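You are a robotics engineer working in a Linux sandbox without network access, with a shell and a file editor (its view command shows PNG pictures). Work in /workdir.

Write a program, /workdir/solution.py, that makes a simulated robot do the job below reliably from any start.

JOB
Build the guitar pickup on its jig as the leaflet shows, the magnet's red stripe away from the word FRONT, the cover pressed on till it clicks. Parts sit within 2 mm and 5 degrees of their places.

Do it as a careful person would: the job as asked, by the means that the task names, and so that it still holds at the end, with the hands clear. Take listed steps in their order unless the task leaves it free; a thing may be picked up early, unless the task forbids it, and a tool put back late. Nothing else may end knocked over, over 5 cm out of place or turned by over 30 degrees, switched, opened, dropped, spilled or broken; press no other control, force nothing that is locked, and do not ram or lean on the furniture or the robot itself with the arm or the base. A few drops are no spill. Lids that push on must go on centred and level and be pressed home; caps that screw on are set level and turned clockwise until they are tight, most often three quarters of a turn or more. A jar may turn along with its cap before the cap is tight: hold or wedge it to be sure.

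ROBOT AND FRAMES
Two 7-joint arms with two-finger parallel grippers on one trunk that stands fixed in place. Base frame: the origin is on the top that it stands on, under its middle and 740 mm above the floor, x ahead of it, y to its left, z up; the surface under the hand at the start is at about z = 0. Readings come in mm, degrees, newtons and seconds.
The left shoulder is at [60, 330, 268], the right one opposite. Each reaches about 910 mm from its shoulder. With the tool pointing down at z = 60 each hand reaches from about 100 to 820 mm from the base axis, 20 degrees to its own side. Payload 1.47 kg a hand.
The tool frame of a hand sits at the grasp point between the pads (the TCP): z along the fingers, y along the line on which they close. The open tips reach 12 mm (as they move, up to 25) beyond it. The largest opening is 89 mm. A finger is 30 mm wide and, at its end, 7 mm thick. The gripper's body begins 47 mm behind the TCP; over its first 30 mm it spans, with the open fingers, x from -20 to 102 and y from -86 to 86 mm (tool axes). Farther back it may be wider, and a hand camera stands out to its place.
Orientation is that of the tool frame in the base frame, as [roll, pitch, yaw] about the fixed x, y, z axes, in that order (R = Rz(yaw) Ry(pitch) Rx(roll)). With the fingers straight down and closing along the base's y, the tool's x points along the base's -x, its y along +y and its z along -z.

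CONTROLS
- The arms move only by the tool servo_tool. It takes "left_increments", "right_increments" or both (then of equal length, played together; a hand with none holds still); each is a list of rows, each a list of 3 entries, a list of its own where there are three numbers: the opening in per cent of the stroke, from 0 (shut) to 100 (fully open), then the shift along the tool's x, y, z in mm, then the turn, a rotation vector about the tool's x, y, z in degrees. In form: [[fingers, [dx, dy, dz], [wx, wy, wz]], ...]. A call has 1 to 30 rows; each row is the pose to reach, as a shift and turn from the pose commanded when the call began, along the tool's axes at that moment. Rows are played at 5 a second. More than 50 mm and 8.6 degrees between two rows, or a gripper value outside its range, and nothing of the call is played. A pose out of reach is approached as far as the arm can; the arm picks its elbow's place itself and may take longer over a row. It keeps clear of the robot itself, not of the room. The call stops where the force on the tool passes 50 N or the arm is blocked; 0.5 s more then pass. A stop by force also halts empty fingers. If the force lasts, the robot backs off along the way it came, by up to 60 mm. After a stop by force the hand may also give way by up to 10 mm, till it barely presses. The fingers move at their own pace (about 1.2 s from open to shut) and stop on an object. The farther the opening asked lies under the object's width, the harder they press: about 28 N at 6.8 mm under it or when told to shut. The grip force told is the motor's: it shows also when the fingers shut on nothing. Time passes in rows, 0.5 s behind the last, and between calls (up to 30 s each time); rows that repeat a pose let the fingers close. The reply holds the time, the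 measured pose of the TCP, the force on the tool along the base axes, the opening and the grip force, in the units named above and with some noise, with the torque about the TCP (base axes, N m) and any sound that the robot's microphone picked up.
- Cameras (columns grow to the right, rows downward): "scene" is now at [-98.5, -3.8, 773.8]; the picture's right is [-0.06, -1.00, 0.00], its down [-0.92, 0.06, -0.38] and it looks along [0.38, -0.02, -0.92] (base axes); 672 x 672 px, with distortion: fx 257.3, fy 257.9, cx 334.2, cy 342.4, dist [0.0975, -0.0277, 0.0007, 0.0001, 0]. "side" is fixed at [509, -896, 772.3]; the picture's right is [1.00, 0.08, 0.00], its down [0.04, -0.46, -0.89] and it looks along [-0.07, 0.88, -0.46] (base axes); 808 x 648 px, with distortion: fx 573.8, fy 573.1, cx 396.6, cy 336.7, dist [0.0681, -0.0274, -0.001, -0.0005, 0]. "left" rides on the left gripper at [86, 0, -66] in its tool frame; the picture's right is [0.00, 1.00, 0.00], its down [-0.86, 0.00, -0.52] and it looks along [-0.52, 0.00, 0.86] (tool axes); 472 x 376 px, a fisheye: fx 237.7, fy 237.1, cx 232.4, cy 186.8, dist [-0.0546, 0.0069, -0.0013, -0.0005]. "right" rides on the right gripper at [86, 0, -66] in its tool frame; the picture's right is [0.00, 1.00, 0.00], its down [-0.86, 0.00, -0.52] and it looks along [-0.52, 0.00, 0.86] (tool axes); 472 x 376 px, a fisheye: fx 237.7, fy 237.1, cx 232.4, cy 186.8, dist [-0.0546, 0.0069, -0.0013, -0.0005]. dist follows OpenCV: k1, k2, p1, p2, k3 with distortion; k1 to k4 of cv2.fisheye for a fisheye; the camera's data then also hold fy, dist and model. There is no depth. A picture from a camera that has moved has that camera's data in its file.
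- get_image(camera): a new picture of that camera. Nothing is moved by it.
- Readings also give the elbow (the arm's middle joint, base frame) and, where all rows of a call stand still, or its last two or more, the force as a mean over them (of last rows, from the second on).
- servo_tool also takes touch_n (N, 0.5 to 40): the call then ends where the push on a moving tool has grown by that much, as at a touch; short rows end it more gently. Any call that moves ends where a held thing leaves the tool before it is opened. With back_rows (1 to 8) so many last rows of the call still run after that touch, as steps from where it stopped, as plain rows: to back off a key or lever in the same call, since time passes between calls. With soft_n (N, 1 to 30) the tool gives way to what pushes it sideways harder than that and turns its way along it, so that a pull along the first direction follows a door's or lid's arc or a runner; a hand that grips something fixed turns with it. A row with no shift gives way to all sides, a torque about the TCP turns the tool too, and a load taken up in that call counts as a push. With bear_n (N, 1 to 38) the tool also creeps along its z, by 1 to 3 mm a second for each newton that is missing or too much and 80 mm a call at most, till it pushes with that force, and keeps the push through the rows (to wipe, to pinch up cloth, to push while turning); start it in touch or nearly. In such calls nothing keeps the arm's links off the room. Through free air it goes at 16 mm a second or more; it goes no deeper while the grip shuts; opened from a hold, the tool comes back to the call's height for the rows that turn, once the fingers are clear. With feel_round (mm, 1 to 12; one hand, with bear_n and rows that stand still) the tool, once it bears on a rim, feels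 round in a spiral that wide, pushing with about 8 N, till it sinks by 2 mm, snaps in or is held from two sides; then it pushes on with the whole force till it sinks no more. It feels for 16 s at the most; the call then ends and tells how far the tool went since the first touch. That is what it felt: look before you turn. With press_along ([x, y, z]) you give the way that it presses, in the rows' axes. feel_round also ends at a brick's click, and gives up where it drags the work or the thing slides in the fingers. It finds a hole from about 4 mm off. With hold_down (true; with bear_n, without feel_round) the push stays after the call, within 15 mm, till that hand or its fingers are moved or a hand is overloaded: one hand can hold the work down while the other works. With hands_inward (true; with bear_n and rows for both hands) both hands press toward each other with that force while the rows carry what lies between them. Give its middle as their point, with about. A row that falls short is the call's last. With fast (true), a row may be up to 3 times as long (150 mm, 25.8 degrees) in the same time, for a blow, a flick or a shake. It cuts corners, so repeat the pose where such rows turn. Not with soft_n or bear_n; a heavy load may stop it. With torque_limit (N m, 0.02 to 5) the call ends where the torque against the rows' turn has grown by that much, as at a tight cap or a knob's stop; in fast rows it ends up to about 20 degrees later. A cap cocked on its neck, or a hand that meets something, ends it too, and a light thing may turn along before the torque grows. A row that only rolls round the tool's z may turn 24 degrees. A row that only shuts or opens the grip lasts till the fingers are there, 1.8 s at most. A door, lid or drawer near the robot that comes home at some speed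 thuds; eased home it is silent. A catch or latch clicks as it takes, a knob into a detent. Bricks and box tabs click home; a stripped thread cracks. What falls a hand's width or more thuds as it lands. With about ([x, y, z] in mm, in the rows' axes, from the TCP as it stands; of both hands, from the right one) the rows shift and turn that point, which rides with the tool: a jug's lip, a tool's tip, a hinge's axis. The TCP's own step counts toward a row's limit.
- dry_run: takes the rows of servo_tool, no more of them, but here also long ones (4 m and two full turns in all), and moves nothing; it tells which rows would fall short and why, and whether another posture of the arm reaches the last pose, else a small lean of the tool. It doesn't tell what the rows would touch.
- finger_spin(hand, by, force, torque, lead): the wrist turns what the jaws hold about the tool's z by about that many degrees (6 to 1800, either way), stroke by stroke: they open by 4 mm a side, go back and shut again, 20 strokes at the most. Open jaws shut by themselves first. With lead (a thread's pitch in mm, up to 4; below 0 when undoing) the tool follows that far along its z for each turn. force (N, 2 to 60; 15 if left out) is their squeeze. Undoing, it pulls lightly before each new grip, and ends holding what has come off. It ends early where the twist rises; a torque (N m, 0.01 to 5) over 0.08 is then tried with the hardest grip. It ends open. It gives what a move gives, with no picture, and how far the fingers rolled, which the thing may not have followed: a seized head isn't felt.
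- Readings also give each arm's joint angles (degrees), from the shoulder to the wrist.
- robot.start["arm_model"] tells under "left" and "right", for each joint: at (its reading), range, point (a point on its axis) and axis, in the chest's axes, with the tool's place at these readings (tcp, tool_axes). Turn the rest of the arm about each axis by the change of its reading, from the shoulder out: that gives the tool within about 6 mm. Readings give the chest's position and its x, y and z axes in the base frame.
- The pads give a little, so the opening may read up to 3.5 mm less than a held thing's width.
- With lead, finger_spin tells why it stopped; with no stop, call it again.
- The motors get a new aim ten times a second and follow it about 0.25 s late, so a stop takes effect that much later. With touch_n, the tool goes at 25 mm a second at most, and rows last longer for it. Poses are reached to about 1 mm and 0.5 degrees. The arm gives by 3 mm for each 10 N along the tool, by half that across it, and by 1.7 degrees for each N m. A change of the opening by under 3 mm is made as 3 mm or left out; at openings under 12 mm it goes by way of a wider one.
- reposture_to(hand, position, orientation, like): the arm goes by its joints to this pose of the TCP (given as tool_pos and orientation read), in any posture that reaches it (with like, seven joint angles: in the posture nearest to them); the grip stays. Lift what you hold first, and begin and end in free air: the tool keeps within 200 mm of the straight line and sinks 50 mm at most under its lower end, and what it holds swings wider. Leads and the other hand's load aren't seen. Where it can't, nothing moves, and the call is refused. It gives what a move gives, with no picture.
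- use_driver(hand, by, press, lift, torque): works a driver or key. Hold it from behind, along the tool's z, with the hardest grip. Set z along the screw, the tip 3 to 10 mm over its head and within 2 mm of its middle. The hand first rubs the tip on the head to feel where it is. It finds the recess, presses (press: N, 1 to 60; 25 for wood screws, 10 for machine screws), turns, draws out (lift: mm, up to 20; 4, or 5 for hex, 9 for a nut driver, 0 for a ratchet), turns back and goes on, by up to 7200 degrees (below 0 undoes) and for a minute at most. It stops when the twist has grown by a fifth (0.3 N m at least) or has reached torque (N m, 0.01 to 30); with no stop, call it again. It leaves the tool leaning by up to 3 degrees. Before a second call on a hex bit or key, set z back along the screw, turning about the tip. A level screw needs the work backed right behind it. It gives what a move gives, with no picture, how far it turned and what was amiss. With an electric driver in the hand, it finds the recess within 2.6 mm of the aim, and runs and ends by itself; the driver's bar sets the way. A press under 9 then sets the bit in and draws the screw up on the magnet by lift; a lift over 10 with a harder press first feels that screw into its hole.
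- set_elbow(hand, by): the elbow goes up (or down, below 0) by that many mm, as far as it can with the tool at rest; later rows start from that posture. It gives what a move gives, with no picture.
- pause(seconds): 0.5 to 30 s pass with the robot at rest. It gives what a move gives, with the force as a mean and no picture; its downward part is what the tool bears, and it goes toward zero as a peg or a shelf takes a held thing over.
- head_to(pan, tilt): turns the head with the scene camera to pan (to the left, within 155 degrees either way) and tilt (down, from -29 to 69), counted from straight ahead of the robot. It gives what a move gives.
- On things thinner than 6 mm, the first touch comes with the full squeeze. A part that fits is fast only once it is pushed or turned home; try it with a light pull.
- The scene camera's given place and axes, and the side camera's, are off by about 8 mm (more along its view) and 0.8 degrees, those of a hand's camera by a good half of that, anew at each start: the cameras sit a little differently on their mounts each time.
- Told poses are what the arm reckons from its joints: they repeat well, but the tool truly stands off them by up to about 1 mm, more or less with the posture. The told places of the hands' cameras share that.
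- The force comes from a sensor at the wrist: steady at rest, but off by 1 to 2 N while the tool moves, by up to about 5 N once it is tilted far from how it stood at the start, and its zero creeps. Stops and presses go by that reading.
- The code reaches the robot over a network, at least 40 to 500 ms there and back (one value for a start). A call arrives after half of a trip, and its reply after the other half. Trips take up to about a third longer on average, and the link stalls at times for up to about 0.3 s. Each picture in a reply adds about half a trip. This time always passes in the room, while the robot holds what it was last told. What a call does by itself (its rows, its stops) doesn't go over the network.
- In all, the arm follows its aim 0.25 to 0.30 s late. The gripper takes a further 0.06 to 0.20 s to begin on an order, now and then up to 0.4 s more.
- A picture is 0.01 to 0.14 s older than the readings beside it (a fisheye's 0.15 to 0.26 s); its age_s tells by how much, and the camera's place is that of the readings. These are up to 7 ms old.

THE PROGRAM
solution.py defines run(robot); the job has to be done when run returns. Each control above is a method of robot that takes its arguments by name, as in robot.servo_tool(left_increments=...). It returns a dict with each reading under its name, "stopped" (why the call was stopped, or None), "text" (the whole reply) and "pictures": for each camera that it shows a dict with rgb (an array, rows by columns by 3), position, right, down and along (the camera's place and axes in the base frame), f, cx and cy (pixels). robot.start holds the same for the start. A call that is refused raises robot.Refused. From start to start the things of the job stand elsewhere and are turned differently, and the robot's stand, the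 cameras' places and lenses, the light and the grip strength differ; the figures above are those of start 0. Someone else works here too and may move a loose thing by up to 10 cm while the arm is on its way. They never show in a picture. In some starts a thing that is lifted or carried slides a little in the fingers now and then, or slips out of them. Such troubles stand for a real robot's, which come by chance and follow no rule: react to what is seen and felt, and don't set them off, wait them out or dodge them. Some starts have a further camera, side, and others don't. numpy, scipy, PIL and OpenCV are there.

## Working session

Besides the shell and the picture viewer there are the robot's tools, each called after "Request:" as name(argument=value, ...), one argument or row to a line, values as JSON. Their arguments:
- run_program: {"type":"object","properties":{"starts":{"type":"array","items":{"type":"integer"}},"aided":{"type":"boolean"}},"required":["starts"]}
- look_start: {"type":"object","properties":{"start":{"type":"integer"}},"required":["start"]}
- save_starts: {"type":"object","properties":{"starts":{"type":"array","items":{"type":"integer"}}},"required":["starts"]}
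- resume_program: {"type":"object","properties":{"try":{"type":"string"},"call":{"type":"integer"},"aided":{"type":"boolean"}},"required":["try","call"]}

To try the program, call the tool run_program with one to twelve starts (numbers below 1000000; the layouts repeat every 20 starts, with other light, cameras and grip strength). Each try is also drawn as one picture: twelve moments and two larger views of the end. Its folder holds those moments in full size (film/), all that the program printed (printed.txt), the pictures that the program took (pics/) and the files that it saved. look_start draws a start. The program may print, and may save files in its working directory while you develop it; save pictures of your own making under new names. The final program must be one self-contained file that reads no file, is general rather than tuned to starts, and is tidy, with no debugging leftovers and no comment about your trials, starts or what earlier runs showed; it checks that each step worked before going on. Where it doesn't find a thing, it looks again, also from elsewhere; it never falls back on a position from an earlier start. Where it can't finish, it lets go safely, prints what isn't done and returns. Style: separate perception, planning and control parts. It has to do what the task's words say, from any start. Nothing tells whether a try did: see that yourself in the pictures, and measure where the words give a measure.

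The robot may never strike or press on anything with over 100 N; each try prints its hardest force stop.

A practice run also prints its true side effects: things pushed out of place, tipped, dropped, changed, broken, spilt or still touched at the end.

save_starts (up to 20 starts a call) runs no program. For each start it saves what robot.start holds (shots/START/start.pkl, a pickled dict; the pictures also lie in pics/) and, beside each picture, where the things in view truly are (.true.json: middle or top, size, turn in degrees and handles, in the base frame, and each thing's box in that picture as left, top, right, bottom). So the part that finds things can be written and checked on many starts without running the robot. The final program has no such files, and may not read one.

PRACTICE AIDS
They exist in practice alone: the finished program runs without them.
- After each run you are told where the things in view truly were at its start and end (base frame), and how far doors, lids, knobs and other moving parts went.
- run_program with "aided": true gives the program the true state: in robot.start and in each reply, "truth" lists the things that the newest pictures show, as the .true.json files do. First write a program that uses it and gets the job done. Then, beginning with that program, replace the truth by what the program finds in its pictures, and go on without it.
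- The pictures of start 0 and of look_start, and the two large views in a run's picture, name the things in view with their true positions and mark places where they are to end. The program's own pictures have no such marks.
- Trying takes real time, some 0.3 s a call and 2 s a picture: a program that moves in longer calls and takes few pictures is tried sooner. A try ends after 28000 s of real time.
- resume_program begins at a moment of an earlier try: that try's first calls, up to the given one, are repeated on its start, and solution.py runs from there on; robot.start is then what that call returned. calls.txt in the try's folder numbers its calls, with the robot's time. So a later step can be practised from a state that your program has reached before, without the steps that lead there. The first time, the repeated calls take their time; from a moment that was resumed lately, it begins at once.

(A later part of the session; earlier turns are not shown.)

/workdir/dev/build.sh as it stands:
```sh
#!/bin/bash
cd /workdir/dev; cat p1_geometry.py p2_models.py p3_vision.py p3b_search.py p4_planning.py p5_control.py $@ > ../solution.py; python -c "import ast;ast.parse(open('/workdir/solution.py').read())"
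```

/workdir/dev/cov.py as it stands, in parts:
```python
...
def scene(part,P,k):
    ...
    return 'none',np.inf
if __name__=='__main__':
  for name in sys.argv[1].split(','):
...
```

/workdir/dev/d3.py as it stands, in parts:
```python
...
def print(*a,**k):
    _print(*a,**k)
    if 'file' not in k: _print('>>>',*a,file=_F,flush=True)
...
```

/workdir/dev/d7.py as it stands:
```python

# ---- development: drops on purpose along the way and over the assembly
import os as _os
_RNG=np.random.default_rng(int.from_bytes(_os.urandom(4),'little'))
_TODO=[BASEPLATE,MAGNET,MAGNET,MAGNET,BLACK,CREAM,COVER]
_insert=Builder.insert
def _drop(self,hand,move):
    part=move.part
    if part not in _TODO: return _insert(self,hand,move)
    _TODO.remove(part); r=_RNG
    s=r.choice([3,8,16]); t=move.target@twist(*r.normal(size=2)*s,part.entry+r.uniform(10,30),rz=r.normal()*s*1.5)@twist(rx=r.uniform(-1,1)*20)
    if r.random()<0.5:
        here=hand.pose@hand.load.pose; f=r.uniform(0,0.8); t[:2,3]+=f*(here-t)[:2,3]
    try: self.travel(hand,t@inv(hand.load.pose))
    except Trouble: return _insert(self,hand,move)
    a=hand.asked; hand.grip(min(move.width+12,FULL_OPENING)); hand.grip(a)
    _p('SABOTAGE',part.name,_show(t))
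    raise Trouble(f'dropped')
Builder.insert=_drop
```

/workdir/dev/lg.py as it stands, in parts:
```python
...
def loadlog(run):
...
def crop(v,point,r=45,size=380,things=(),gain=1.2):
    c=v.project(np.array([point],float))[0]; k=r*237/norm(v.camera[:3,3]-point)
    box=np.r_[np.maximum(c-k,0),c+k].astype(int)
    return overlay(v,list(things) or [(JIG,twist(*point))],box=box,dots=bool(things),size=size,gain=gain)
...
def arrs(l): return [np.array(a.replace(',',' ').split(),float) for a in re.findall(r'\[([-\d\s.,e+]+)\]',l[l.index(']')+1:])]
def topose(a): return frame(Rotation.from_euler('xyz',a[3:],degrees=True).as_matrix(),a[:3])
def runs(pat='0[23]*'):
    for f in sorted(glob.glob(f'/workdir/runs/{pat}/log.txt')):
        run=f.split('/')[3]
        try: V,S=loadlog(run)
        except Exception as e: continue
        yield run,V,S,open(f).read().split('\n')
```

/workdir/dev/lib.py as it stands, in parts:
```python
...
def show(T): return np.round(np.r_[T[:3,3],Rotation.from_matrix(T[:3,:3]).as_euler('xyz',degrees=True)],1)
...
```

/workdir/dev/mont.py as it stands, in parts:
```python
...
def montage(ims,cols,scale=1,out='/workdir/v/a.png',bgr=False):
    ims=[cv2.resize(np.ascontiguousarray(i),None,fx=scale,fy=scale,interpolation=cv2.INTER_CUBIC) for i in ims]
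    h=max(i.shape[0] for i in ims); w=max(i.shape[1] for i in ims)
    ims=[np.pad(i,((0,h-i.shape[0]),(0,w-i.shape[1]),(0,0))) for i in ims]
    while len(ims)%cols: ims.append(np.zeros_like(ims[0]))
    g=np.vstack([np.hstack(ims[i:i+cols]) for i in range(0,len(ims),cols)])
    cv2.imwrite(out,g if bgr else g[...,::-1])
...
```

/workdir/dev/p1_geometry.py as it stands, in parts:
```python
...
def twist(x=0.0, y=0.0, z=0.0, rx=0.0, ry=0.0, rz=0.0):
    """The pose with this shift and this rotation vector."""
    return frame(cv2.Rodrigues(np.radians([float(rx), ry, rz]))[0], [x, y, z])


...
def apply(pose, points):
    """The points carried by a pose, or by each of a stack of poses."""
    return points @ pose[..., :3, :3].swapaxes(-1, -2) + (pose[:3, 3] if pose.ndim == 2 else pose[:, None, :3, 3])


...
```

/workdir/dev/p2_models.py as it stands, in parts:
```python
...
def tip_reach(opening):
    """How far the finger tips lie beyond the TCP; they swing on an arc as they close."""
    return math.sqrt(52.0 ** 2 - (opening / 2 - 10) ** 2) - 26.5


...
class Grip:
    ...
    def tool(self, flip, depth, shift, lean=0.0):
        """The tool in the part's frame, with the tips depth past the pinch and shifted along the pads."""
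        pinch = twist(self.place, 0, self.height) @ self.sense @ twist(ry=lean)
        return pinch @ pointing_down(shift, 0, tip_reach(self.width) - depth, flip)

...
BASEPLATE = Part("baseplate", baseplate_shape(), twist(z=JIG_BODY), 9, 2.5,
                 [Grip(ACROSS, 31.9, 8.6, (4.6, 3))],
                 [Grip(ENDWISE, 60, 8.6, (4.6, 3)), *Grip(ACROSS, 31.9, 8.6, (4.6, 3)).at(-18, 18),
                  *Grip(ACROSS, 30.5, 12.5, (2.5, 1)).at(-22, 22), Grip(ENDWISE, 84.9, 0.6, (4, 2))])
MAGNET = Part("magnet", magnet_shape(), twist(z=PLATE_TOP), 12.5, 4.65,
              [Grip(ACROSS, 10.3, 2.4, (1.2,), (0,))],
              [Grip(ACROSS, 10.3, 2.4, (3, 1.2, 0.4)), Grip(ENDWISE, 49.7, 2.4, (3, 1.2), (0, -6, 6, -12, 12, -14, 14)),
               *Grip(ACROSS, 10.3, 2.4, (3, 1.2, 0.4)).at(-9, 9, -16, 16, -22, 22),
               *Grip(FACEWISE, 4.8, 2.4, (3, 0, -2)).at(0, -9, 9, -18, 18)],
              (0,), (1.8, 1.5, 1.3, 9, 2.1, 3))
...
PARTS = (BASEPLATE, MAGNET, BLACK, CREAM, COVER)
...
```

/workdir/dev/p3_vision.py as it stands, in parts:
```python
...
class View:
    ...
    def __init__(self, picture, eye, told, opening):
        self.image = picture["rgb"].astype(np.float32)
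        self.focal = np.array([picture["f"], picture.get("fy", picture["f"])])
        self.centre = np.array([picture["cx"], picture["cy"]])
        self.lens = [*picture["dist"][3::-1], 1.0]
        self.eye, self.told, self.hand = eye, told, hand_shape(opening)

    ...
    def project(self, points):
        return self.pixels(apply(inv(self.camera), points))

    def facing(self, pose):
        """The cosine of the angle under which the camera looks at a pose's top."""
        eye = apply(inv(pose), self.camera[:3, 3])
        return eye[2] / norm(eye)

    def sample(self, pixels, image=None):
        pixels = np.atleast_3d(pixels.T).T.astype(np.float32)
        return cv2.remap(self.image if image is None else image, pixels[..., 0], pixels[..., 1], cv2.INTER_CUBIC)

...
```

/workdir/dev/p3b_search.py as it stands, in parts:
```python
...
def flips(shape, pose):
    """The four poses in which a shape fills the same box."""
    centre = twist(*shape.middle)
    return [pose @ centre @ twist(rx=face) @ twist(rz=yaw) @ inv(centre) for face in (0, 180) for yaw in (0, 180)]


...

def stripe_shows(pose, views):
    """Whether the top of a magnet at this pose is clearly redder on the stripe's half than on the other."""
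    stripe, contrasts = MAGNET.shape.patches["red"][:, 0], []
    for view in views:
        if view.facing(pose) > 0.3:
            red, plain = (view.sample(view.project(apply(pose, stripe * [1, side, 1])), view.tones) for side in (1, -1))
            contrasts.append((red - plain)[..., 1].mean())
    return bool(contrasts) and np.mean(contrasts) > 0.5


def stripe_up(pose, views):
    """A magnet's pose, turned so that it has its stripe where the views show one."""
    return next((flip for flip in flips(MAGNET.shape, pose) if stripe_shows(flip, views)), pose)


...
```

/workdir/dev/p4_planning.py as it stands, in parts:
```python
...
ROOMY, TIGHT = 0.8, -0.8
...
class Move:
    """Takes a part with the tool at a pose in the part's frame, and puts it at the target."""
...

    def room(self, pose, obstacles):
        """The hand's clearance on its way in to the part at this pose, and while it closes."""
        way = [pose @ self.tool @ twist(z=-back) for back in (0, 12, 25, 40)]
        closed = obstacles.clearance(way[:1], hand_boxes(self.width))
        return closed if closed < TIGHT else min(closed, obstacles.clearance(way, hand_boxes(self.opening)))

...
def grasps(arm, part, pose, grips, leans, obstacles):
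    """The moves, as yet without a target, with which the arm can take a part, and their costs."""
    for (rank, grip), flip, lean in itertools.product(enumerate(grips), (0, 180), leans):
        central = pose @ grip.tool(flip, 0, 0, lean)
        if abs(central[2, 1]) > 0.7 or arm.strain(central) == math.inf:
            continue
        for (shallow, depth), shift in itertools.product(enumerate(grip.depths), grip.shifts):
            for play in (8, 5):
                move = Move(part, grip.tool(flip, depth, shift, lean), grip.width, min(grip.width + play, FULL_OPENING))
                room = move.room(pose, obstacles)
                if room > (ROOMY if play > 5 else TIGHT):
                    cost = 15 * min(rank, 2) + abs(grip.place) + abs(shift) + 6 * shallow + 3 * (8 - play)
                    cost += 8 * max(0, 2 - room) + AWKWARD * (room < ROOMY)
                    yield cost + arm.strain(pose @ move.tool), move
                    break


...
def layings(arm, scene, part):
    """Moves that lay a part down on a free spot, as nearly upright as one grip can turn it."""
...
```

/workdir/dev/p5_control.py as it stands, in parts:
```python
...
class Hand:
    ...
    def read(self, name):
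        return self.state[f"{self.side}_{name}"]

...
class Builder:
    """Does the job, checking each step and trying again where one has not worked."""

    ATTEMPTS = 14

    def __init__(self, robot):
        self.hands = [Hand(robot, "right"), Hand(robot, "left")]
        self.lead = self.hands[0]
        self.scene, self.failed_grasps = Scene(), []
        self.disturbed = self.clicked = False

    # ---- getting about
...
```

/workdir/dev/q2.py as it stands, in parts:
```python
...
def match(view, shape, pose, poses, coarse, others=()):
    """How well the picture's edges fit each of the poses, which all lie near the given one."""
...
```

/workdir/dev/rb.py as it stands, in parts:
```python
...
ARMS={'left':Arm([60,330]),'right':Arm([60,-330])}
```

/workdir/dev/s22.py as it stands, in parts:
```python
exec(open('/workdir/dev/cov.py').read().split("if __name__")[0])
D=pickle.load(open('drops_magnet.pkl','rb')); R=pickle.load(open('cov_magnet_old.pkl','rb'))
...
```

```bash
cd /workdir/dev; grep -E "measure|MOVE|>>>|confirm|SABOT|seek|release|touch|play" ../runs/039_start68/log.txt | awk '/SABOTAGE baseplate/{p=1} /SABOTAGE magnet/{p=0} /SABOTAGE cream/{p=1} /SABOTAGE cover/{p=0} p' | cut -c1-205
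```

```text
[81 147s] SABOTAGE baseplate [289.6   3.4  50.9   9.2   0.  106.5]
[81 147s]   release [289.5   3.6  50.4   9.2  -0.  106.4] 23.6 0.0
>>> Trying again: dropped.
[90 160s] measure baseplate False [18, 19] [289.5   3.6  50.4   9.2  -0.  106.4] [0.21, 0.14] true [233.0, -12.0, 22.0] y-84.0 t131
[97 195s] seek baseplate True [20, 21] [ 225.   -12.8   29.3 -131.7   -0.2  -84. ] true [233.0, -12.0, 22.0] y-84.0 t131
[103 215s] measure baseplate True [22, 23] [ 225.   -13.2   29.5 -131.2   -0.3  -83.9] [0.77, 0.86] true [233.0, -12.0, 22.0] y-84.0 t131
[109 231s] MOVE left baseplate LAY [ -0.  -15.9   2.8   0.   70.   90. ] 68 cost 49 at [ 237.5  -11.8   39.6 -179.6  -21.2 -174.1] to [250.2 125.1  24.9 -90.   -0.   90. ]
[110 232s] confirm baseplate True 24 [ 224.3  -12.6   29.5 -131.2   -0.3  -84.2] 0.82 true [233.0, -12.0, 22.0] y-84.0 t131
[111 233s]   touch left [ 241.3  -11.8   49.4 -179.6  -21.3 -174.5] [ 0.2 -0.3  0.5]
[111 233s]   release None 68.0 0.8
>>> Trying again: the fingers met something above the baseplate.
[119 242s] measure baseplate True [25, 26] [ 224.8  -12.7   29.1 -130.5    0.   -84.3] [0.99, 0.88] true [233.0, -12.0, 22.0] y-84.0 t131
[123 251s] MOVE left baseplate LAY [ -0.  -14.6   0.2   0.   60.   90. ] 68 cost 49 at [ 234.4  -11.8   40.1  180.   -10.5 -174.3] to [250.2 125.1  24.9 -90.   -0.   90. ]
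[124 252s] confirm baseplate True 27 [ 224.5  -12.7   29.1 -130.5    0.   -83.8] 0.93 true [233.0, -12.0, 22.0] y-84.0 t131
[125 253s]   touch left [ 236.7  -12.    51.7 -179.9  -10.8 -174.1] [-0.3  0.3  1.7]
[125 253s]   release None 68.0 0.5
>>> Trying again: the fingers met something above the baseplate.
[133 270s] measure baseplate True [28, 29] [ 224.9  -13.1   29.2 -130.8    0.1  -84.2] [0.97, 0.82] true [233.0, -12.0, 22.0] y-84.0 t131
[137 287s] MOVE left baseplate LAY [ -0.  -12.9  -2.3   0.   50.   90. ] 68 cost 49 at [ 231.6  -12.4   40.4  179.9   -0.8 -174.2] to [250.2 125.1  24.9 -90.   -0.   90. ]
[138 288s] confirm baseplate True 30 [ 224.7  -12.2   29.2 -130.8    0.1  -84. ] 0.95 true [233.0, -12.0, 22.0] y-84.0 t131
[139 289s]   touch left [ 232.1  -12.6   53.1  180.    -0.7 -174. ] [ 0.  -0.3  1.2]
[139 289s]   release None 68.0 0.5
>>> Trying again: the fingers met something above the baseplate.
[147 301s] measure baseplate True [31, 32] [ 224.7  -12.8   28.9 -130.9    0.1  -84.2] [0.99, 0.83] true [233.0, -12.0, 22.0] y-84.0 t131
[152 321s] MOVE left baseplate LAY [ -0.  -15.6  -0.2   0.   80.   90. ] 68 cost 55 at [ 234.7  -11.8   40.8  179.9  -30.9 -174.2] to [250.2 125.1  24.9 -90.   -0.   90. ]
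[153 322s] confirm baseplate True 33 [ 224.7  -12.9   28.9 -130.9    0.1  -83.9] 0.97 true [233.0, -12.0, 22.0] y-84.0 t131
[154 323s]   touch left [ 239.4  -12.1   48.8  179.7  -31.2 -173.8] [ 0.  -0.1  0. ]
[154 323s]   release None 68.0 0.7
>>> Trying again: the fingers met something above the baseplate.
[162 332s] measure baseplate False [34, 35] [ 224.7  -12.9   28.9 -130.9    0.1  -83.9] [0.58, 0.59] true [233.0, -12.0, 22.0] y-85.0 t131
[168 377s] seek baseplate True [36, 37] [225.1 -13.   29.  131.4  -0.3  95.2] true [233.0, -12.0, 22.0] y-85.0 t131
[174 388s] measure baseplate True [38, 39] [225.2 -13.2  29.  130.9   0.5  95.5] [0.6, 0.89] true [233.0, -12.0, 22.0] y-85.0 t131
[181 405s] MOVE left baseplate LAY [ 0.  16.9  2.6 90.  90.   0. ] 68 cost 55 at [ 238.2  -11.8   40.1 -179.4  -40.9 -174.9] to [265.8 125.1  24.9  90.    0.  -90. ]
[182 405s] confirm baseplate True 40 [225.  -12.6  29.  130.9   0.5  95.4] 0.94 true [233.0, -12.0, 22.0] y-85.0 t131
[200 418s]   release [266.4 124.8  26.5  89.9  -0.1 -90.2] 60.0 20.7
[209 434s] measure baseplate True [42, 43] [273.4 124.4   9.    0.   -0.  -91.1] [0.85, 0.84] true [273.0, 124.0, 20.0] y89.0 t0
[213 436s] MOVE left baseplate fit [  0.    0.   29.2 180.    0.    0. ] 39.9 cost 0 at [ 273.4  124.4   38.2 -180.    -0.   -91.1] to [294.9 -10.2  27.    0.    0.  -89.9]
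[214 437s] confirm baseplate True 44 [273.1 124.2   9.    0.   -0.  -91. ] 0.86 true [273.0, 124.0, 20.0] y89.0 t0
[235 447s]   release [295.1 -10.5  27.5  -0.2   0.  -90.1] 31.5 20.2
[250 468s] measure magnet True [49, 50] [339.9 129.8  16.9  -0.    0.   90. ] [0.34, 0.94] true [340.0, 130.0, 20.0] y90.0 t0
[255 471s] MOVE left magnet fit [  0.    0.   26.5 180.    0.    0. ] 18.3 cost 13 at [339.9 129.8  43.4 180.    0.   90. ] to [294.7  -9.5  36.3   0.   -0.  -90. ]
[256 471s] confirm magnet True 51 [340.  130.8  16.9  -0.   -0.   90.1] 0.92 true [340.0, 130.0, 20.0] y90.0 t0
[266 478s]   play left stopped stopped in row 7 (left hand): the held thing left the tool; the commanded pose is now the measured one heard None [ 288.4  -11.1   94.4 -178.3    0.   -84.8] [ 0.  -0.7  0. ]
[269 480s]   release [295.1  -9.8  54.4   0.2   0.1 -89.9] 2.9 0.0
>>> Trying again: the magnet has slipped.
[278 489s] measure magnet False [54, 55] [295.1  -9.8  54.4   0.2   0.1 -89.9] [0.12, 0.17] true [232.0, -11.0, 12.0] y-91.0 t0
[285 504s] seek magnet True [56, 57] [232.3 -10.8   9.5   9.5  -0.6 -90.5] true [232.0, -11.0, 12.0] y-91.0 t0
[291 512s] measure magnet True [58, 59] [232.2 -11.1   8.9   0.    0.  -90.8] [0.92, 0.84] true [232.0, -11.0, 12.0] y-91.0 t0
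[303 539s] MOVE left magnet LAY [  0.    0.   24.5 180.    0.   90. ] 57.7 cost 56 at [ 232.2  -11.1   33.4 -180.    -0.    -0.8] to [ 219.1 -140.6    8.9    0.     0.   -90.3]
[304 540s] confirm magnet True 62 [232.7 -11.2   8.9   0.    0.  -90.8] 1.0 true [232.0, -11.0, 12.0] y-91.0 t0
[311 544s]   play left stopped stopped in row 9 (left hand): the held thing left the tool; the commanded pose is now the measured one heard None [ 232.2  -11.2   62.4 -179.9   -0.4   -0.5] [ 0.  -0.6  0.1]
[311 544s]   release [232.2 -10.7  37.7   0.3   0.  -90.8] 41.6 0.0
>>> Trying again: the magnet did not come up.
[320 560s] measure magnet True [64, 65] [232.2 -15.6   8.9   0.   -0.  -85.3] [0.92, 0.73] true [232.0, -16.0, 12.0] y-85.0 t0
[332 586s] MOVE left magnet LAY [ -0.   -9.9  26.6 180.   10.   90. ] 57.7 cost 81 at [222.3 -16.4  35.5 180.   10.    4.7] to [ 219.1 -140.6    8.9    0.     0.   -90.3]
[333 586s] confirm magnet True 68 [232.8 -15.2   8.9   0.   -0.  -84.8] 0.93 true [232.0, -16.0, 12.0] y-85.0 t0
[349 596s]   release [ 219.3 -140.7    8.6   -0.     0.1  -90.4] 50.0 20.8
[358 610s] measure magnet True [70, 71] [ 219.  -140.8    8.9    0.    -0.   -90.7] [0.86, 0.99] true [219.0, -141.0, 12.0] y-91.0 t0
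[369 617s] MOVE left magnet fit [  0.    0.   26.5 180.    0.    0. ] 18.3 cost 9 at [ 219.  -140.8   35.4 -180.    -0.   -90.7] to [294.7  -9.5  36.3   0.   -0.  -90. ]
[370 618s] confirm magnet True 74 [ 218.3 -141.5    8.9    0.    -0.   -90.4] 0.82 true [219.0, -141.0, 12.0] y-91.0 t0
[595 936s] SABOTAGE cream bobbin [303.1  -6.9  78.1 -19.5  -0.  -96. ]
[595 936s]   release [303.3  -7.   78.1 -19.5  -0.2 -95.8] 50.0 0.1
>>> Trying again: dropped.
[604 962s] measure cream bobbin False [119, 120] [303.3  -7.   78.1 -19.5  -0.2 -95.8] [0.24, 0.18] true [330.0, -10.0, 34.0] y-113.0 t90
[610 989s] seek cream bobbin True [121, 122] [ 326.6   -7.    42.9  -93.3   17.1 -114.7] true [330.0, -10.0, 34.0] y-113.0 t90
[616 1013s] measure cream bobbin False [123, 124] [ 326.6   -7.    42.9  -93.3   17.1 -114.7] [0.4, 0.31] true [330.0, -10.0, 34.0] y-113.0 t90
[622 1046s] seek cream bobbin True [125, 126] [335.6 -10.2  35.5 -85.8  -0.5  66.7] true [330.0, -10.0, 34.0] y-113.0 t90
[628 1071s] measure cream bobbin True [127, 128] [ 325.7   -7.    34.2  -90.     0.3 -112.9] [0.86, 0.9] true [330.0, -10.0, 34.0] y-113.0 t90
[639 1097s] MOVE left cream bobbin LAY [ -0.  -20.9  17.7 180.  -40.   90. ] 66 cost 101 at [ 341.9  -14.    55.  -179.5   50.   -22.5] to [ 362.5 -137.9   12.2  -25.    -0.   -90.2]
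[640 1098s] confirm cream bobbin False 131 [ 325.7   -7.    34.2  -90.     0.3 -112.9] 0.29 true [330.0, -10.0, 34.0] y-113.0 t90
[640 1098s]   release None 65.9 0.2
>>> Trying again: the cream bobbin has been moved.
[648 1119s] measure cream bobbin True [132, 133] [ 326.9   -7.9   35.3  -90.    -0.4 -112.2] [0.93, 0.42] true [330.0, -10.0, 34.0] y-113.0 t90
[659 1144s] MOVE left cream bobbin LAY [ -0.  -20.8  16.2 180.  -50.   90. ] 66 cost 93 at [341.9 -13.9  56.1 179.5  40.  -22.6] to [ 362.5 -137.9   12.2  -25.    -0.   -90.2]
[660 1145s] confirm cream bobbin False 136 [ 326.9   -7.9   35.3  -90.    -0.4 -112.2] 0.37 true [330.0, -10.0, 34.0] y-113.0 t90
[660 1145s]   release None 65.9 0.1
>>> Trying again: the cream bobbin has been moved.
[668 1178s] measure cream bobbin True [137, 138] [ 326.8   -8.2   35.1  -90.    -0.6 -112. ] [0.97, 0.46] true [330.0, -10.0, 34.0] y-113.0 t90
[679 1198s] MOVE left cream bobbin LAY [ -0.  -18.8  20.7 180.  -70.   90. ] 66 cost 97 at [346.  -15.7  53.9 179.4  20.  -22.2] to [247.1 117.6  10.9 -15.    0.   89.8]
[680 1199s] confirm cream bobbin True 141 [ 329.1   -8.7   35.1  -90.    -0.6 -112.8] 0.72 true [330.0, -10.0, 34.0] y-113.0 t90
[685 1201s]   release None 48.1 5.0
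>>> Trying again: the fingers missed the cream bobbin.
[694 1228s] measure cream bobbin True [142, 143] [ 326.3   -8.2   35.4  -90.    -0.8 -112.3] [0.95, 0.48] true [329.0, -10.0, 34.0] y-113.0 t90
[705 1247s] MOVE left cream bobbin LAY [ -0.  -21.2  17.2 180.  -80.   90. ] 66 cost 111 at [342.3 -14.5  56.6 179.2  10.  -22.4] to [247.9 117.6  12.2 -25.    0.   89.8]
[706 1248s] confirm cream bobbin True 146 [ 327.1   -8.9   35.4  -90.    -0.8 -111.6] 0.8 true [329.0, -10.0, 34.0] y-113.0 t90
[711 1250s]   release None 52.8 15.5
>>> Trying again: the fingers missed the cream bobbin.
[720 1267s] measure cream bobbin True [147, 148] [ 325.8   -8.7   35.4  -90.    -1.4 -111.3] [0.91, 0.45] true [329.0, -10.0, 34.0] y-113.0 t90
[730 1285s] MOVE left cream bobbin LAY [ -0.  -22.3  12.4 180.  -60.   90. ] 66 cost 108 at [337.6 -12.8  57.8 178.4  30.  -22.1] to [ 361.3 -137.9   13.8  -40.    -0.   -90.2]
[731 1286s] confirm cream bobbin True 151 [ 328.9  -10.5   35.4  -90.    -1.4 -111.7] 0.69 true [329.0, -10.0, 34.0] y-113.0 t90
[736 1289s]   release None 50.4 0.3
>>> Trying again: the fingers missed the cream bobbin.
[745 1304s] measure cream bobbin True [152, 153] [323.7 -12.8  35.1  90.    1.3  67. ] [0.93, 0.52] true [327.0, -15.0, 34.0] y-114.0 t90
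[757 1318s] MOVE right cream bobbin LAY [  0.   19.6  16.2 180.   40.   90. ] 66 cost 89 at [ 338.8  -18.7   54.7 -178.   -50.   155.5] to [ 366.9 -137.9   12.2   25.    -0.   -90.2]
[758 1319s] confirm cream bobbin True 156 [321.9 -12.2  35.1  90.    1.3  65.8] 0.65 true [327.0, -15.0, 34.0] y-114.0 t90
[776 1330s]   release [ 367.2 -138.    12.5   25.    -0.2  -90.4] 57.6 19.5
[786 1346s] measure cream bobbin True [158, 159] [ 366.8 -138.     9.    -0.    -0.   -89.6] [0.89, 0.85] true [367.0, -138.0, 15.0] y91.0 t0
[798 1354s] MOVE left cream bobbin fit [  0.    5.   24.2 180.    0.   90. ] 66 cost 5 at [ 371.8 -138.    33.2  180.     0.     0.4] to [303.5  -9.6  41.2  -0.   -0.  -90. ]
[799 1355s] confirm cream bobbin True 162 [ 366.4 -138.2    9.    -0.    -0.   -89.9] 0.91 true [367.0, -138.0, 15.0] y91.0 t0
[833 1372s]   release [303.1 -10.8  41.3  -0.2  -0.  -90. ] 57.6 20.6
[848 1388s] measure cover True [168, 169] [ 293.2 -150.     9.     0.    -0.    90.2] [0.85, 0.9] true [293.0, -150.0, 19.0] y-90.0 t0
[852 1392s] MOVE left cover fit [  0.    0.   31.9 180.    0.  180. ] 43.6 cost 0 at [ 293.2 -150.    40.9  180.     0.   -89.8] to [295.4  -9.7  34.9   0.    0.   90.1]
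[853 1392s] confirm cover True 170 [ 292.9 -150.2    9.     0.    -0.    89.9] 0.97 true [293.0, -150.0, 19.0] y-90.0 t0
```

```bash
cd /workdir/dev; export OMP_NUM_THREADS=1; cat > s24.py <<'E'
exec(open('/workdir/dev/lg.py').read())
V,S=loadlog('039_start67'); ims=[]
P=topose(np.array([337.7,129.6,22.2,-90,0,-90.]))
for k in (68,69,78,79,81,82,91,92):
    print(k,round(V[k].facing(P),2)); ims.append(crop(V[k],[340,130,22],r=35))
montage(ims,4)
E
python s24.py
```

```text
68 0.64
69 0.11
78 0.63
79 0.1
81 0.64
82 0.12
91 0.63
92 0.11
```

View /workdir/v/a.png

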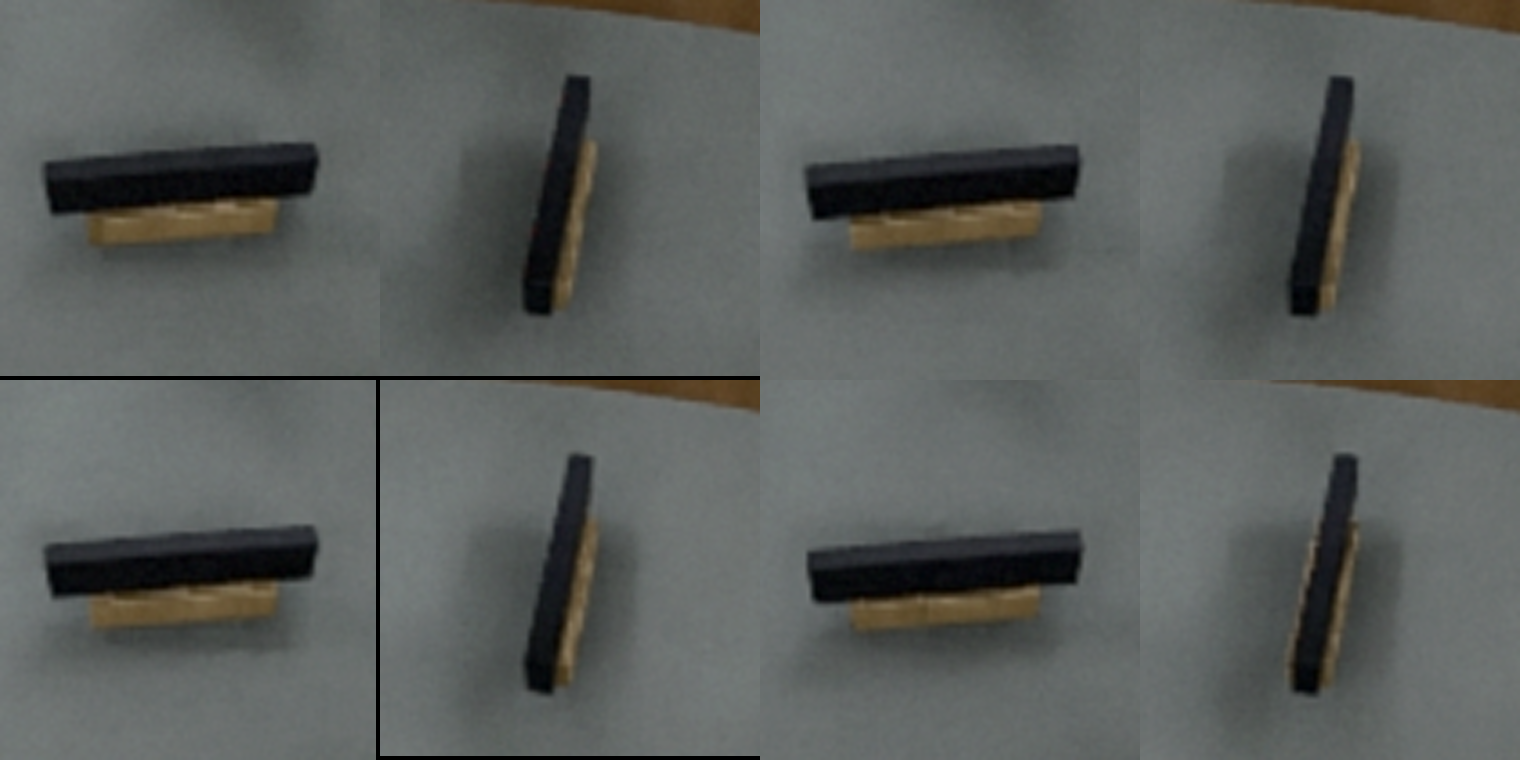

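```bash
cd /workdir/dev; export OMP_NUM_THREADS=1 OPENBLAS_NUM_THREADS=1; grep -A8 -E "^\[256 " ../runs/039_start68/log.txt | cut -c1-220
cat > s25.py <<'E'
exec(open('/workdir/dev/lg.py').read())
def contrast(pose,views):
    stripe, contrasts = MAGNET.shape.patches["red"][:, 0], []
    for view in views:
        if view.facing(pose) > 0.3:
            red, plain = (view.sample(view.project(apply(pose, stripe * [1, side, 1])), view.tones) for side in (1, -1))
            contrasts.append((red - plain)[..., 1].mean())
    return np.mean(contrasts) if contrasts else 0
rng=np.random.default_rng(0); up=[];down=[];side=[]
for run,V,S,lines in runs('03[2-9]*'):
    for l in lines:
        if not re.match(r'\[\d+ \d+s\] measure magnet True',l) or 'true' not in l: continue
        a=arrs(l); vs=[V[i] for i in a[0].astype(int)]; P=topose(a[1]); t=int(l.split(' t')[-1])
        cs=[max(contrast(f,vs) for f in flips(MAGNET.shape,Q)) for Q in [P]+[P@twist(0,rng.normal()*.6,rng.normal()*.8,rx=rng.normal()*8) for _ in range(6)]]
        (up if t<30 else down if t>150 else side).append((round(cs[0],2),round(min(cs),2),round(max(cs),2),run[:3]+run[9:],t))
print(len(up),sorted(up)[:8]); print(sorted(up,key=lambda e:e[1])[:6]); print(len(down),sorted(down)[-6:]); print([(float(s[0]),s[4]) for s in sorted(side)])
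E
timeout 560 python s25.py | sed 's/np.float32//g; s/np.float64//g'
```

```text
[256 471s] confirm magnet True 51 [340.  130.8  16.9  -0.   -0.   90.1] 0.92 true [340.0, 130.0, 20.0] y90.0 t0
[260 473s]   lower False [ 0.1  -0.14  0.07 -0.2  -0.    0.03] [ 0.  -0.4  0. ] 18.4
[262 474s]   load 52 [  -0.2   -0.    26.2 -179.8    0.3    0.1] unbound [   0.1   -0.1   26.  -179.9    0.8    0. ] prior [  -0.3    0.    26.2 -179.8    0.    -0. ] 0.92
[266 478s]   play left stopped stopped in row 7 (left hand): the held thing left the tool; the commanded pose is now the measured one heard None [ 288.4  -11.1   94.4 -178.3    0.   -84.8] [ 0.  -0.7  0. ]
[269 480s]   release [295.1  -9.8  54.4   0.2   0.1 -89.9] 2.9 0.0
>>> Trying again: the magnet has slipped.
[278 489s] measure magnet False [54, 55] [295.1  -9.8  54.4   0.2   0.1 -89.9] [0.12, 0.17] true [232.0, -11.0, 12.0] y-91.0 t0
[278 489s] find magnet [295.1   -9.79  56.74]
[285 504s] seek magnet True [56, 57] [232.3 -10.8   9.5   9.5  -0.6 -90.5] true [232.0, -11.0, 12.0] y-91.0 t0
92 [((1.08), (0.84), (1.09), '03961', 0), ((1.1), (0.81), (1.11), '03223', 0), ((1.1), (1.02), (1.1), '03226', 6), ((1.12), (0.82), (1.12), '03965', 0), ((1.13), (0.99), (1.13), '03232', 0), ((1.14), (0.76), (1.14), '03968', 0), ((1.14), (0.8), (1.15), '03964', 14), ((1.15), (0.88), (1.15), '03963', 0)]
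[((1.21), (0.06), (1.21), '03235', 0), ((1.2), (0.08), (1.2), '03662', 0), ((1.44), (0.22), (1.44), '03964', 0), ((1.32), (0.27), (1.32), '03340', 0), ((1.4), (0.35), (1.4), '03232', 0), ((1.19), (0.38), (1.19), '03346', 0)]
16 [((0.01), (0.0), (0.02), '03965', 180), ((0.01), (0.0), (0.04), '03235', 180), ((0.01), (0.01), (0.02), '03964', 180), ((0.02), (0.0), (0.02), '03453', 180), ((0.02), (0.0), (0.02), '03966', 180), ((0.02), (0.0), (0.03), '03967', 180)]
[(0.0, 90), (0.0, 90), (0.019999999552965164, 91), (0.029999999329447746, 90), (0.05000000074505806, 90), (0.05999999865889549, 90), (0.05999999865889549, 90), (0.11999999731779099, 90), (0.20999999344348907, 90), (0.28999999165534973, 90), (0.7300000190734863, 90), (1.090000033378601, 90), (1.2100000381469727, 32), (1.2999999523162842, 90), (1.3600000143051147, 90), (1.4700000286102295, 43), (1.4900000095367432, 31), (1.5099999904632568, 90), (1.5099999904632568, 31), (1.7200000286102295, 90)]
```

```bash
cd /workdir/dev; export OMP_NUM_THREADS=1 OPENBLAS_NUM_THREADS=1; python - <<'E'
def sub(f,a,b):
    s=open(f).read(); assert s.count(a)==1,(f,a,s.count(a)); open(f,'w').write(s.replace(a,b))
sub('p3b_search.py','''def stripe_shows(pose, views):
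    """Whether the top of a magnet at this pose is clearly redder on the stripe's half than on the other."""
''','''def stripe_contrast(pose, views):
    """How much redder the top of a magnet at this pose shows on the stripe's half than on the other."""
''')
sub('p3b_search.py','''    return bool(contrasts) and np.mean(contrasts) > 0.5


def stripe_up(pose, views):
    """A magnet's pose, turned so that it has its stripe where the views show one."""
    return next((flip for flip in flips(MAGNET.shape, pose) if stripe_shows(flip, views)), pose)
''','''    return np.mean(contrasts) if contrasts else 0.0


def stripe_shows(pose, views):
    return stripe_contrast(pose, views) > 0.5


def stripe_up(pose, views):
    """A magnet's pose, turned so that it has its stripe where the views show one, or else where they cannot."""
    poses = flips(MAGNET.shape, pose)
    striped = max(poses, key=lambda flip: stripe_contrast(flip, views))
    hidden = min(poses, key=lambda flip: max(view.facing(flip) for view in views))
    return striped if stripe_contrast(striped, views) > 0.17 else hidden
''')
sub('p4_planning.py','''    def room(self, pose, obstacles):
''','''    def snags(self):
        """Whether the fingers would meet another bit of the part before they come to the pinch."""
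        x, y, z = apply(inv(self.tool), self.part.shape.points).T
        return ((abs(x) < 15.5) & (abs(y) > self.width / 2 + 1.5) & (z < tip_reach(self.width) + 0.5)).any()

    def room(self, pose, obstacles):
''')
sub('p4_planning.py','''                room = move.room(pose, obstacles)
''','''                room = TIGHT if move.snags() else move.room(pose, obstacles)
''')
sub('p5_control.py','ATTEMPTS = 14','ATTEMPTS = 24')
E
awk 'length>120' p*.py
cat > s26.py <<'E'
exec(open('/workdir/dev/cov.py').read().split("if __name__")[0])
# which grips snag, on an upright part
for part in PARTS:
    for g in part.fitting_grips+part.other_grips:
        sn=[lean for lean in range(-180,180,10) if Move(part,g.tool(0,g.depths[0],0,lean),g.width,g.width+8).snags()]
        if sn: print(part.name,g.width,g.place,sn)
P=topose(np.array([225.,-13.2,29.5,-131.2,-0.3,-83.9])); S=scene(BASEPLATE,twist(),2); S.loose[BASEPLATE]=P
for o in sorted(o for a in ARMS.values() for o in layings(a,S,BASEPLATE))[:60:6]: print(round(o.cost),o.move.width,show(o.move.tool),show(o.poses[1]))
for run,ids,p in (('039_start67',[(68,69),(78,79),(81,82),(91,92),(37,38),(43,44),(74,75),(95,96)],None),):
    V,S=loadlog(run); L=open(glob.glob(f'../runs/{run}/log.txt')[0]).read().split('\n')
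    for a,b in ids:
        l=next(l for l in L if f'measure magnet True [{a}, {b}]' in l); P=topose(arrs(l)[1]); print(show(P),show(stripe_up(P,[V[a],V[b]])),l[l.index('true'):])
E
python s26.py
```

```text
baseplate 60 0.0 [-180, -170, -160, -150, -140, -130, -120, -110, -100, -90, -80, -70, -60, -50, -40, -30, -20, 20, 30, 40, 50, 60, 70, 80, 90, 100, 110, 120, 130, 140, 150, 160, 170]
64 84.9 [ -0.  -10.   -1.2   0.   80.   90. ] [ 230.7  -12.6   37.8 -179.6  -31.2 -174.1]
64 84.9 [ -0.   -8.8  -4.5   0.  -60.  -90. ] [227.4 -12.9  39.  179.7  11.2   6. ]
65 84.9 [-0.  -9.5 -2.9  0.  70.  90. ] [ 229.1  -12.7   38.6 -179.7  -21.2 -174. ]
66 84.9 [ -0.   -9.5  -2.9   0.  -70.  -90. ] [229.1 -12.7  38.6 179.7  21.2   6. ]
66 84.9 [-0.  -8.8 -4.5  0.  60.  90. ] [ 227.4  -12.9   39.  -179.7  -11.2 -174. ]
68 84.9 [ -0.  -10.1   0.6 -90.   90.    0. ] [ 232.1  -12.4   36.7 -179.6  -41.2 -174.2]
69 84.9 [ -0.  -10.1   0.6 -90.   90.    0. ] [ 232.1  -12.4   36.7 -179.6  -41.2 -174.2]
69 84.9 [ -0.  -10.1   0.6 -90.   90.    0. ] [ 232.1  -12.4   36.7 -179.6  -41.2 -174.2]
71 84.9 [ -0.  -11.6  -1.3   0.   50.   90. ] [ 231.6  -12.4   39.1 -179.7   -1.2 -173.9]
72 84.9 [ -0.  -10.1   0.6 -90.   90.    0. ] [ 232.1  -12.4   36.7 -179.6  -41.2 -174.2]
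[336.6 129.3  22.6 -90.   -0.2 -89. ] [341.3 129.4  22.6  90.   -0.2 -89. ] true [340.0, 130.0, 23.0] y-90.0 t90
[337.3 129.2  23.2 -90.   -0.3 -88.7] [342.  129.3  23.2  90.   -0.3 -88.7] true [340.0, 130.0, 23.0] y91.0 t90
[337.  129.7  22.7 -90.   -0.2 -88.7] [341.7 129.8  22.7  90.   -0.2 -88.7] true [340.0, 130.0, 23.0] y91.0 t90
[342.5 130.1  22.2 -79.8  -0.3  91.7] [342.5 130.1  22.2  79.8   0.3 -88.3] true [341.0, 130.0, 23.0] y90.0 t90
[297.3  -2.2  42.1  90.   -1.1 -94.3] [297.3  -2.2  42.1  90.   -1.1 -94.3] true [296.0, -2.0, 44.0] y-95.0 t90
[285.  120.6  14.9  90.    0.1 -89.9] [285.  120.6  14.9  90.    0.1 -89.9] true [283.0, 121.0, 15.0] y-90.0 t90
[ 280.1  119.6   13.6 -180.     0.    89.6] [ 280.1  119.6   13.6 -180.     0.    89.6] true [281.0, 120.0, 12.0] y-91.0 t180
[287.8 120.6   8.9   0.    0.   90. ] [287.8 120.6   8.9   0.    0.   90. ] true [288.0, 120.0, 12.0] y89.0 t0<sys>:0: UserWarning: Gimbal lock detected. Setting third angle to zero since it is not possible to uniquely determine all angles.
```

```bash
cd /workdir/dev; export OMP_NUM_THREADS=1 OPENBLAS_NUM_THREADS=1; cat s11.py | head -40; grep -h "MOVE.* baseplate LAY" ../runs/03[3-9]*/log.txt | cut -c1-150 | sed 's/^\[[0-9]* [0-9]*s\] //' | sort | awk '{$1="";print}' | head -60
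```

```text
exec(open('/workdir/dev/lib.py').read())
R=pickle.load(open('/workdir/dev/poses.pkl','rb')); PT=dict(zip(SH,PARTS)); arms={'L':Arm((60,330)),'R':Arm((60,-330))}
for k in eval(sys.argv[1]):
    if k not in SETS: continue
    D=loadfull(k); S=Scene(); S.jig,S.board=D['jig'],D['board']; S.room=[find_leaflet(D["wide"],S.board)]; t0=time.time(); msg=f'{k:2d}'
    for p in (MAGNET,COVER,CREAM,BASEPLATE,BLACK):
        if not S.seek(p,D['wide']): msg+=f' NOTFOUND {p.name}'
    t1=time.time()
    for n,p in PT.items():
        vs=[v for v in D['views'] if v.tag==NAMES[n]]
        ok=S.measure(p,vs)
        if not ok: S.seek(p,vs[1:]); msg+=' (moved)'
        m=twist(*p.shape.middle); e=min((untwist(inv(R[k,n]@m)@S.loose[p]@m@twist(rz=a)) for a in p.turns),key=lambda e:norm(e[3:]))
        msg+=f' | {n[:5]} t{tilt(S.loose[p]):.0f}'+(f' ERR{e}' if norm(e[:3])>1.3 or norm(e[3:])>7 else '')
        gone=[q.name for v in vs for q in S.missing(v)]
        if gone: msg+=f' gone{gone}'
        o={a:fittings(arm,S,p) for a,arm in arms.items()}
        if not any(o.values()): o={a:layings(arm,S,p) for a,arm in arms.items()}; msg+=' LAY'
        msg+=' '+'/'.join(f'{min(v).cost:.0f}' if v else '-' for v in o.values())
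        del S.loose[p]; S.fitted[p]=inv(S.jig)@S.seat(p)
    print(msg,f'{t1-t0:.0f}+{time.time()-t1:.0f}s',flush=True)
 left baseplate LAY [ 0. 2.9 25.2 180. 10. 90. ] 68 cost 33 at [ 270.1 135.5 34.2 -180. 10. -90.4] to [256.5 174.9 9.
 left baseplate LAY [ 0. 2.9 25.2 180. 10. 90. ] 68 cost 70 at [114. -12.8 25.2 180. 10. -0.9] to [205.2 173.6 9. 0.
 left baseplate LAY [ -0. -12.9 -2.3 0. 50. 90. ] 68 cost 49 at [ 231.6 -12.4 40.4 179.9 -0.8 -174.2] to [250.2 125.1 24
 left baseplate LAY [ -0. -14.6 0.2 0. 60. 90. ] 68 cost 49 at [ 234.4 -11.8 40.1 180. -10.5 -174.3] to [250.2 125.1 24
 left baseplate LAY [ -0. -15.6 -0.2 0. 80. 90. ] 68 cost 55 at [ 234.7 -11.8 40.8 179.9 -30.9 -174.2] to [250.2 125.1 24
 left baseplate LAY [ -0. -15.9 2.8 0. 70. 90. ] 68 cost 49 at [ 237.5 -11.8 39.6 -179.6 -21.2 -174.1] to [250.2 125.1 24
 left baseplate LAY [ -0.1 0. 32.4 180. 30. 0. ] 36.9 cost 99 at [108.1 226.7 32.4 180. 30. -86.8] to [190.6 175.5 9.
 left baseplate LAY [ -7.6 0. 29.4 180. 20. 180. ] 39.9 cost 44 at [110.9 43.5 35.4 179.3 13.6 -9.2] to [205.4 175. 9. -
 left baseplate LAY [ 0. 16.9 2.6 90. 90. 0. ] 68 cost 55 at [ 238.2 -11.8 40.1 -179.4 -40.9 -174.9] to [265.8 125.1 24.9 90
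 left baseplate LAY [ 23.7 0. 39.5 180. 30. 0. ] 38.5 cost 138 at [ 115.8 204.9 39.5 -180. 30. -83.9] to [190.1 194.6
 left baseplate LAY [-23.7 0. 39.5 180. 30. 180. ] 38.5 cost 138 at [ 115.7 204.7 39.5 -180. 30. -83.7] to [190.6 194.8
 left baseplate LAY [-23.7 0. 39.5 180. 30. 180. ] 38.5 cost 138 at [ 116. 204.8 39.5 -180. 30. -84. ] to [191.3 194.8
 left baseplate LAY [-29.8 0. 33.9 180. 20. 180. ] 38.5 cost 116 at [ 111.1 79.4 42.4 -180. 12.9 21.9] to [171.5 173.8
 right baseplate LAY [ 0. 0. 25.5 180. 0. 90. ] 68 cost 29 at [ 284.6 -10.3 52.5 -180. -0. -3.2] to [254. 124.6 9
 right baseplate LAY [ 0. 0. 25.5 180. 0. -90. ] 68 cost 33 at [303.7 36.2 52.5 180. 0. 1.5] to [256.1 175.4 9. 0
 right baseplate LAY [ 0. 6. 25.5 180. 0. 90. ] 68 cost 35 at [ 266.7 46.1 46.5 -168.9 0.7 176. ] to [256.5 125.4 9
 right baseplate LAY [ -0. -6.3 26. 180. -20. 90. ] 68 cost 52 at [ 210.8 57.5 55. 180. 18.4 -176.3] to [206.1 174.9
 right baseplate LAY [ -0. -8.8 24.2 180. 10. -90. ] 68 cost 59 at [ 227.8 115.2 37.1 -179.9 -28.8 -176.5] to [239.8 225.2
 right baseplate LAY [-29.8 0. 33.9 180. -20. 0. ] 38.5 cost 124 at [ 82.2 205. 33.9 180. -20. 50.3] to [240.7 194.8 9.
```

```bash
cd /workdir/dev; ./build.sh d3.py d7.py
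```

```text
(no output)
```

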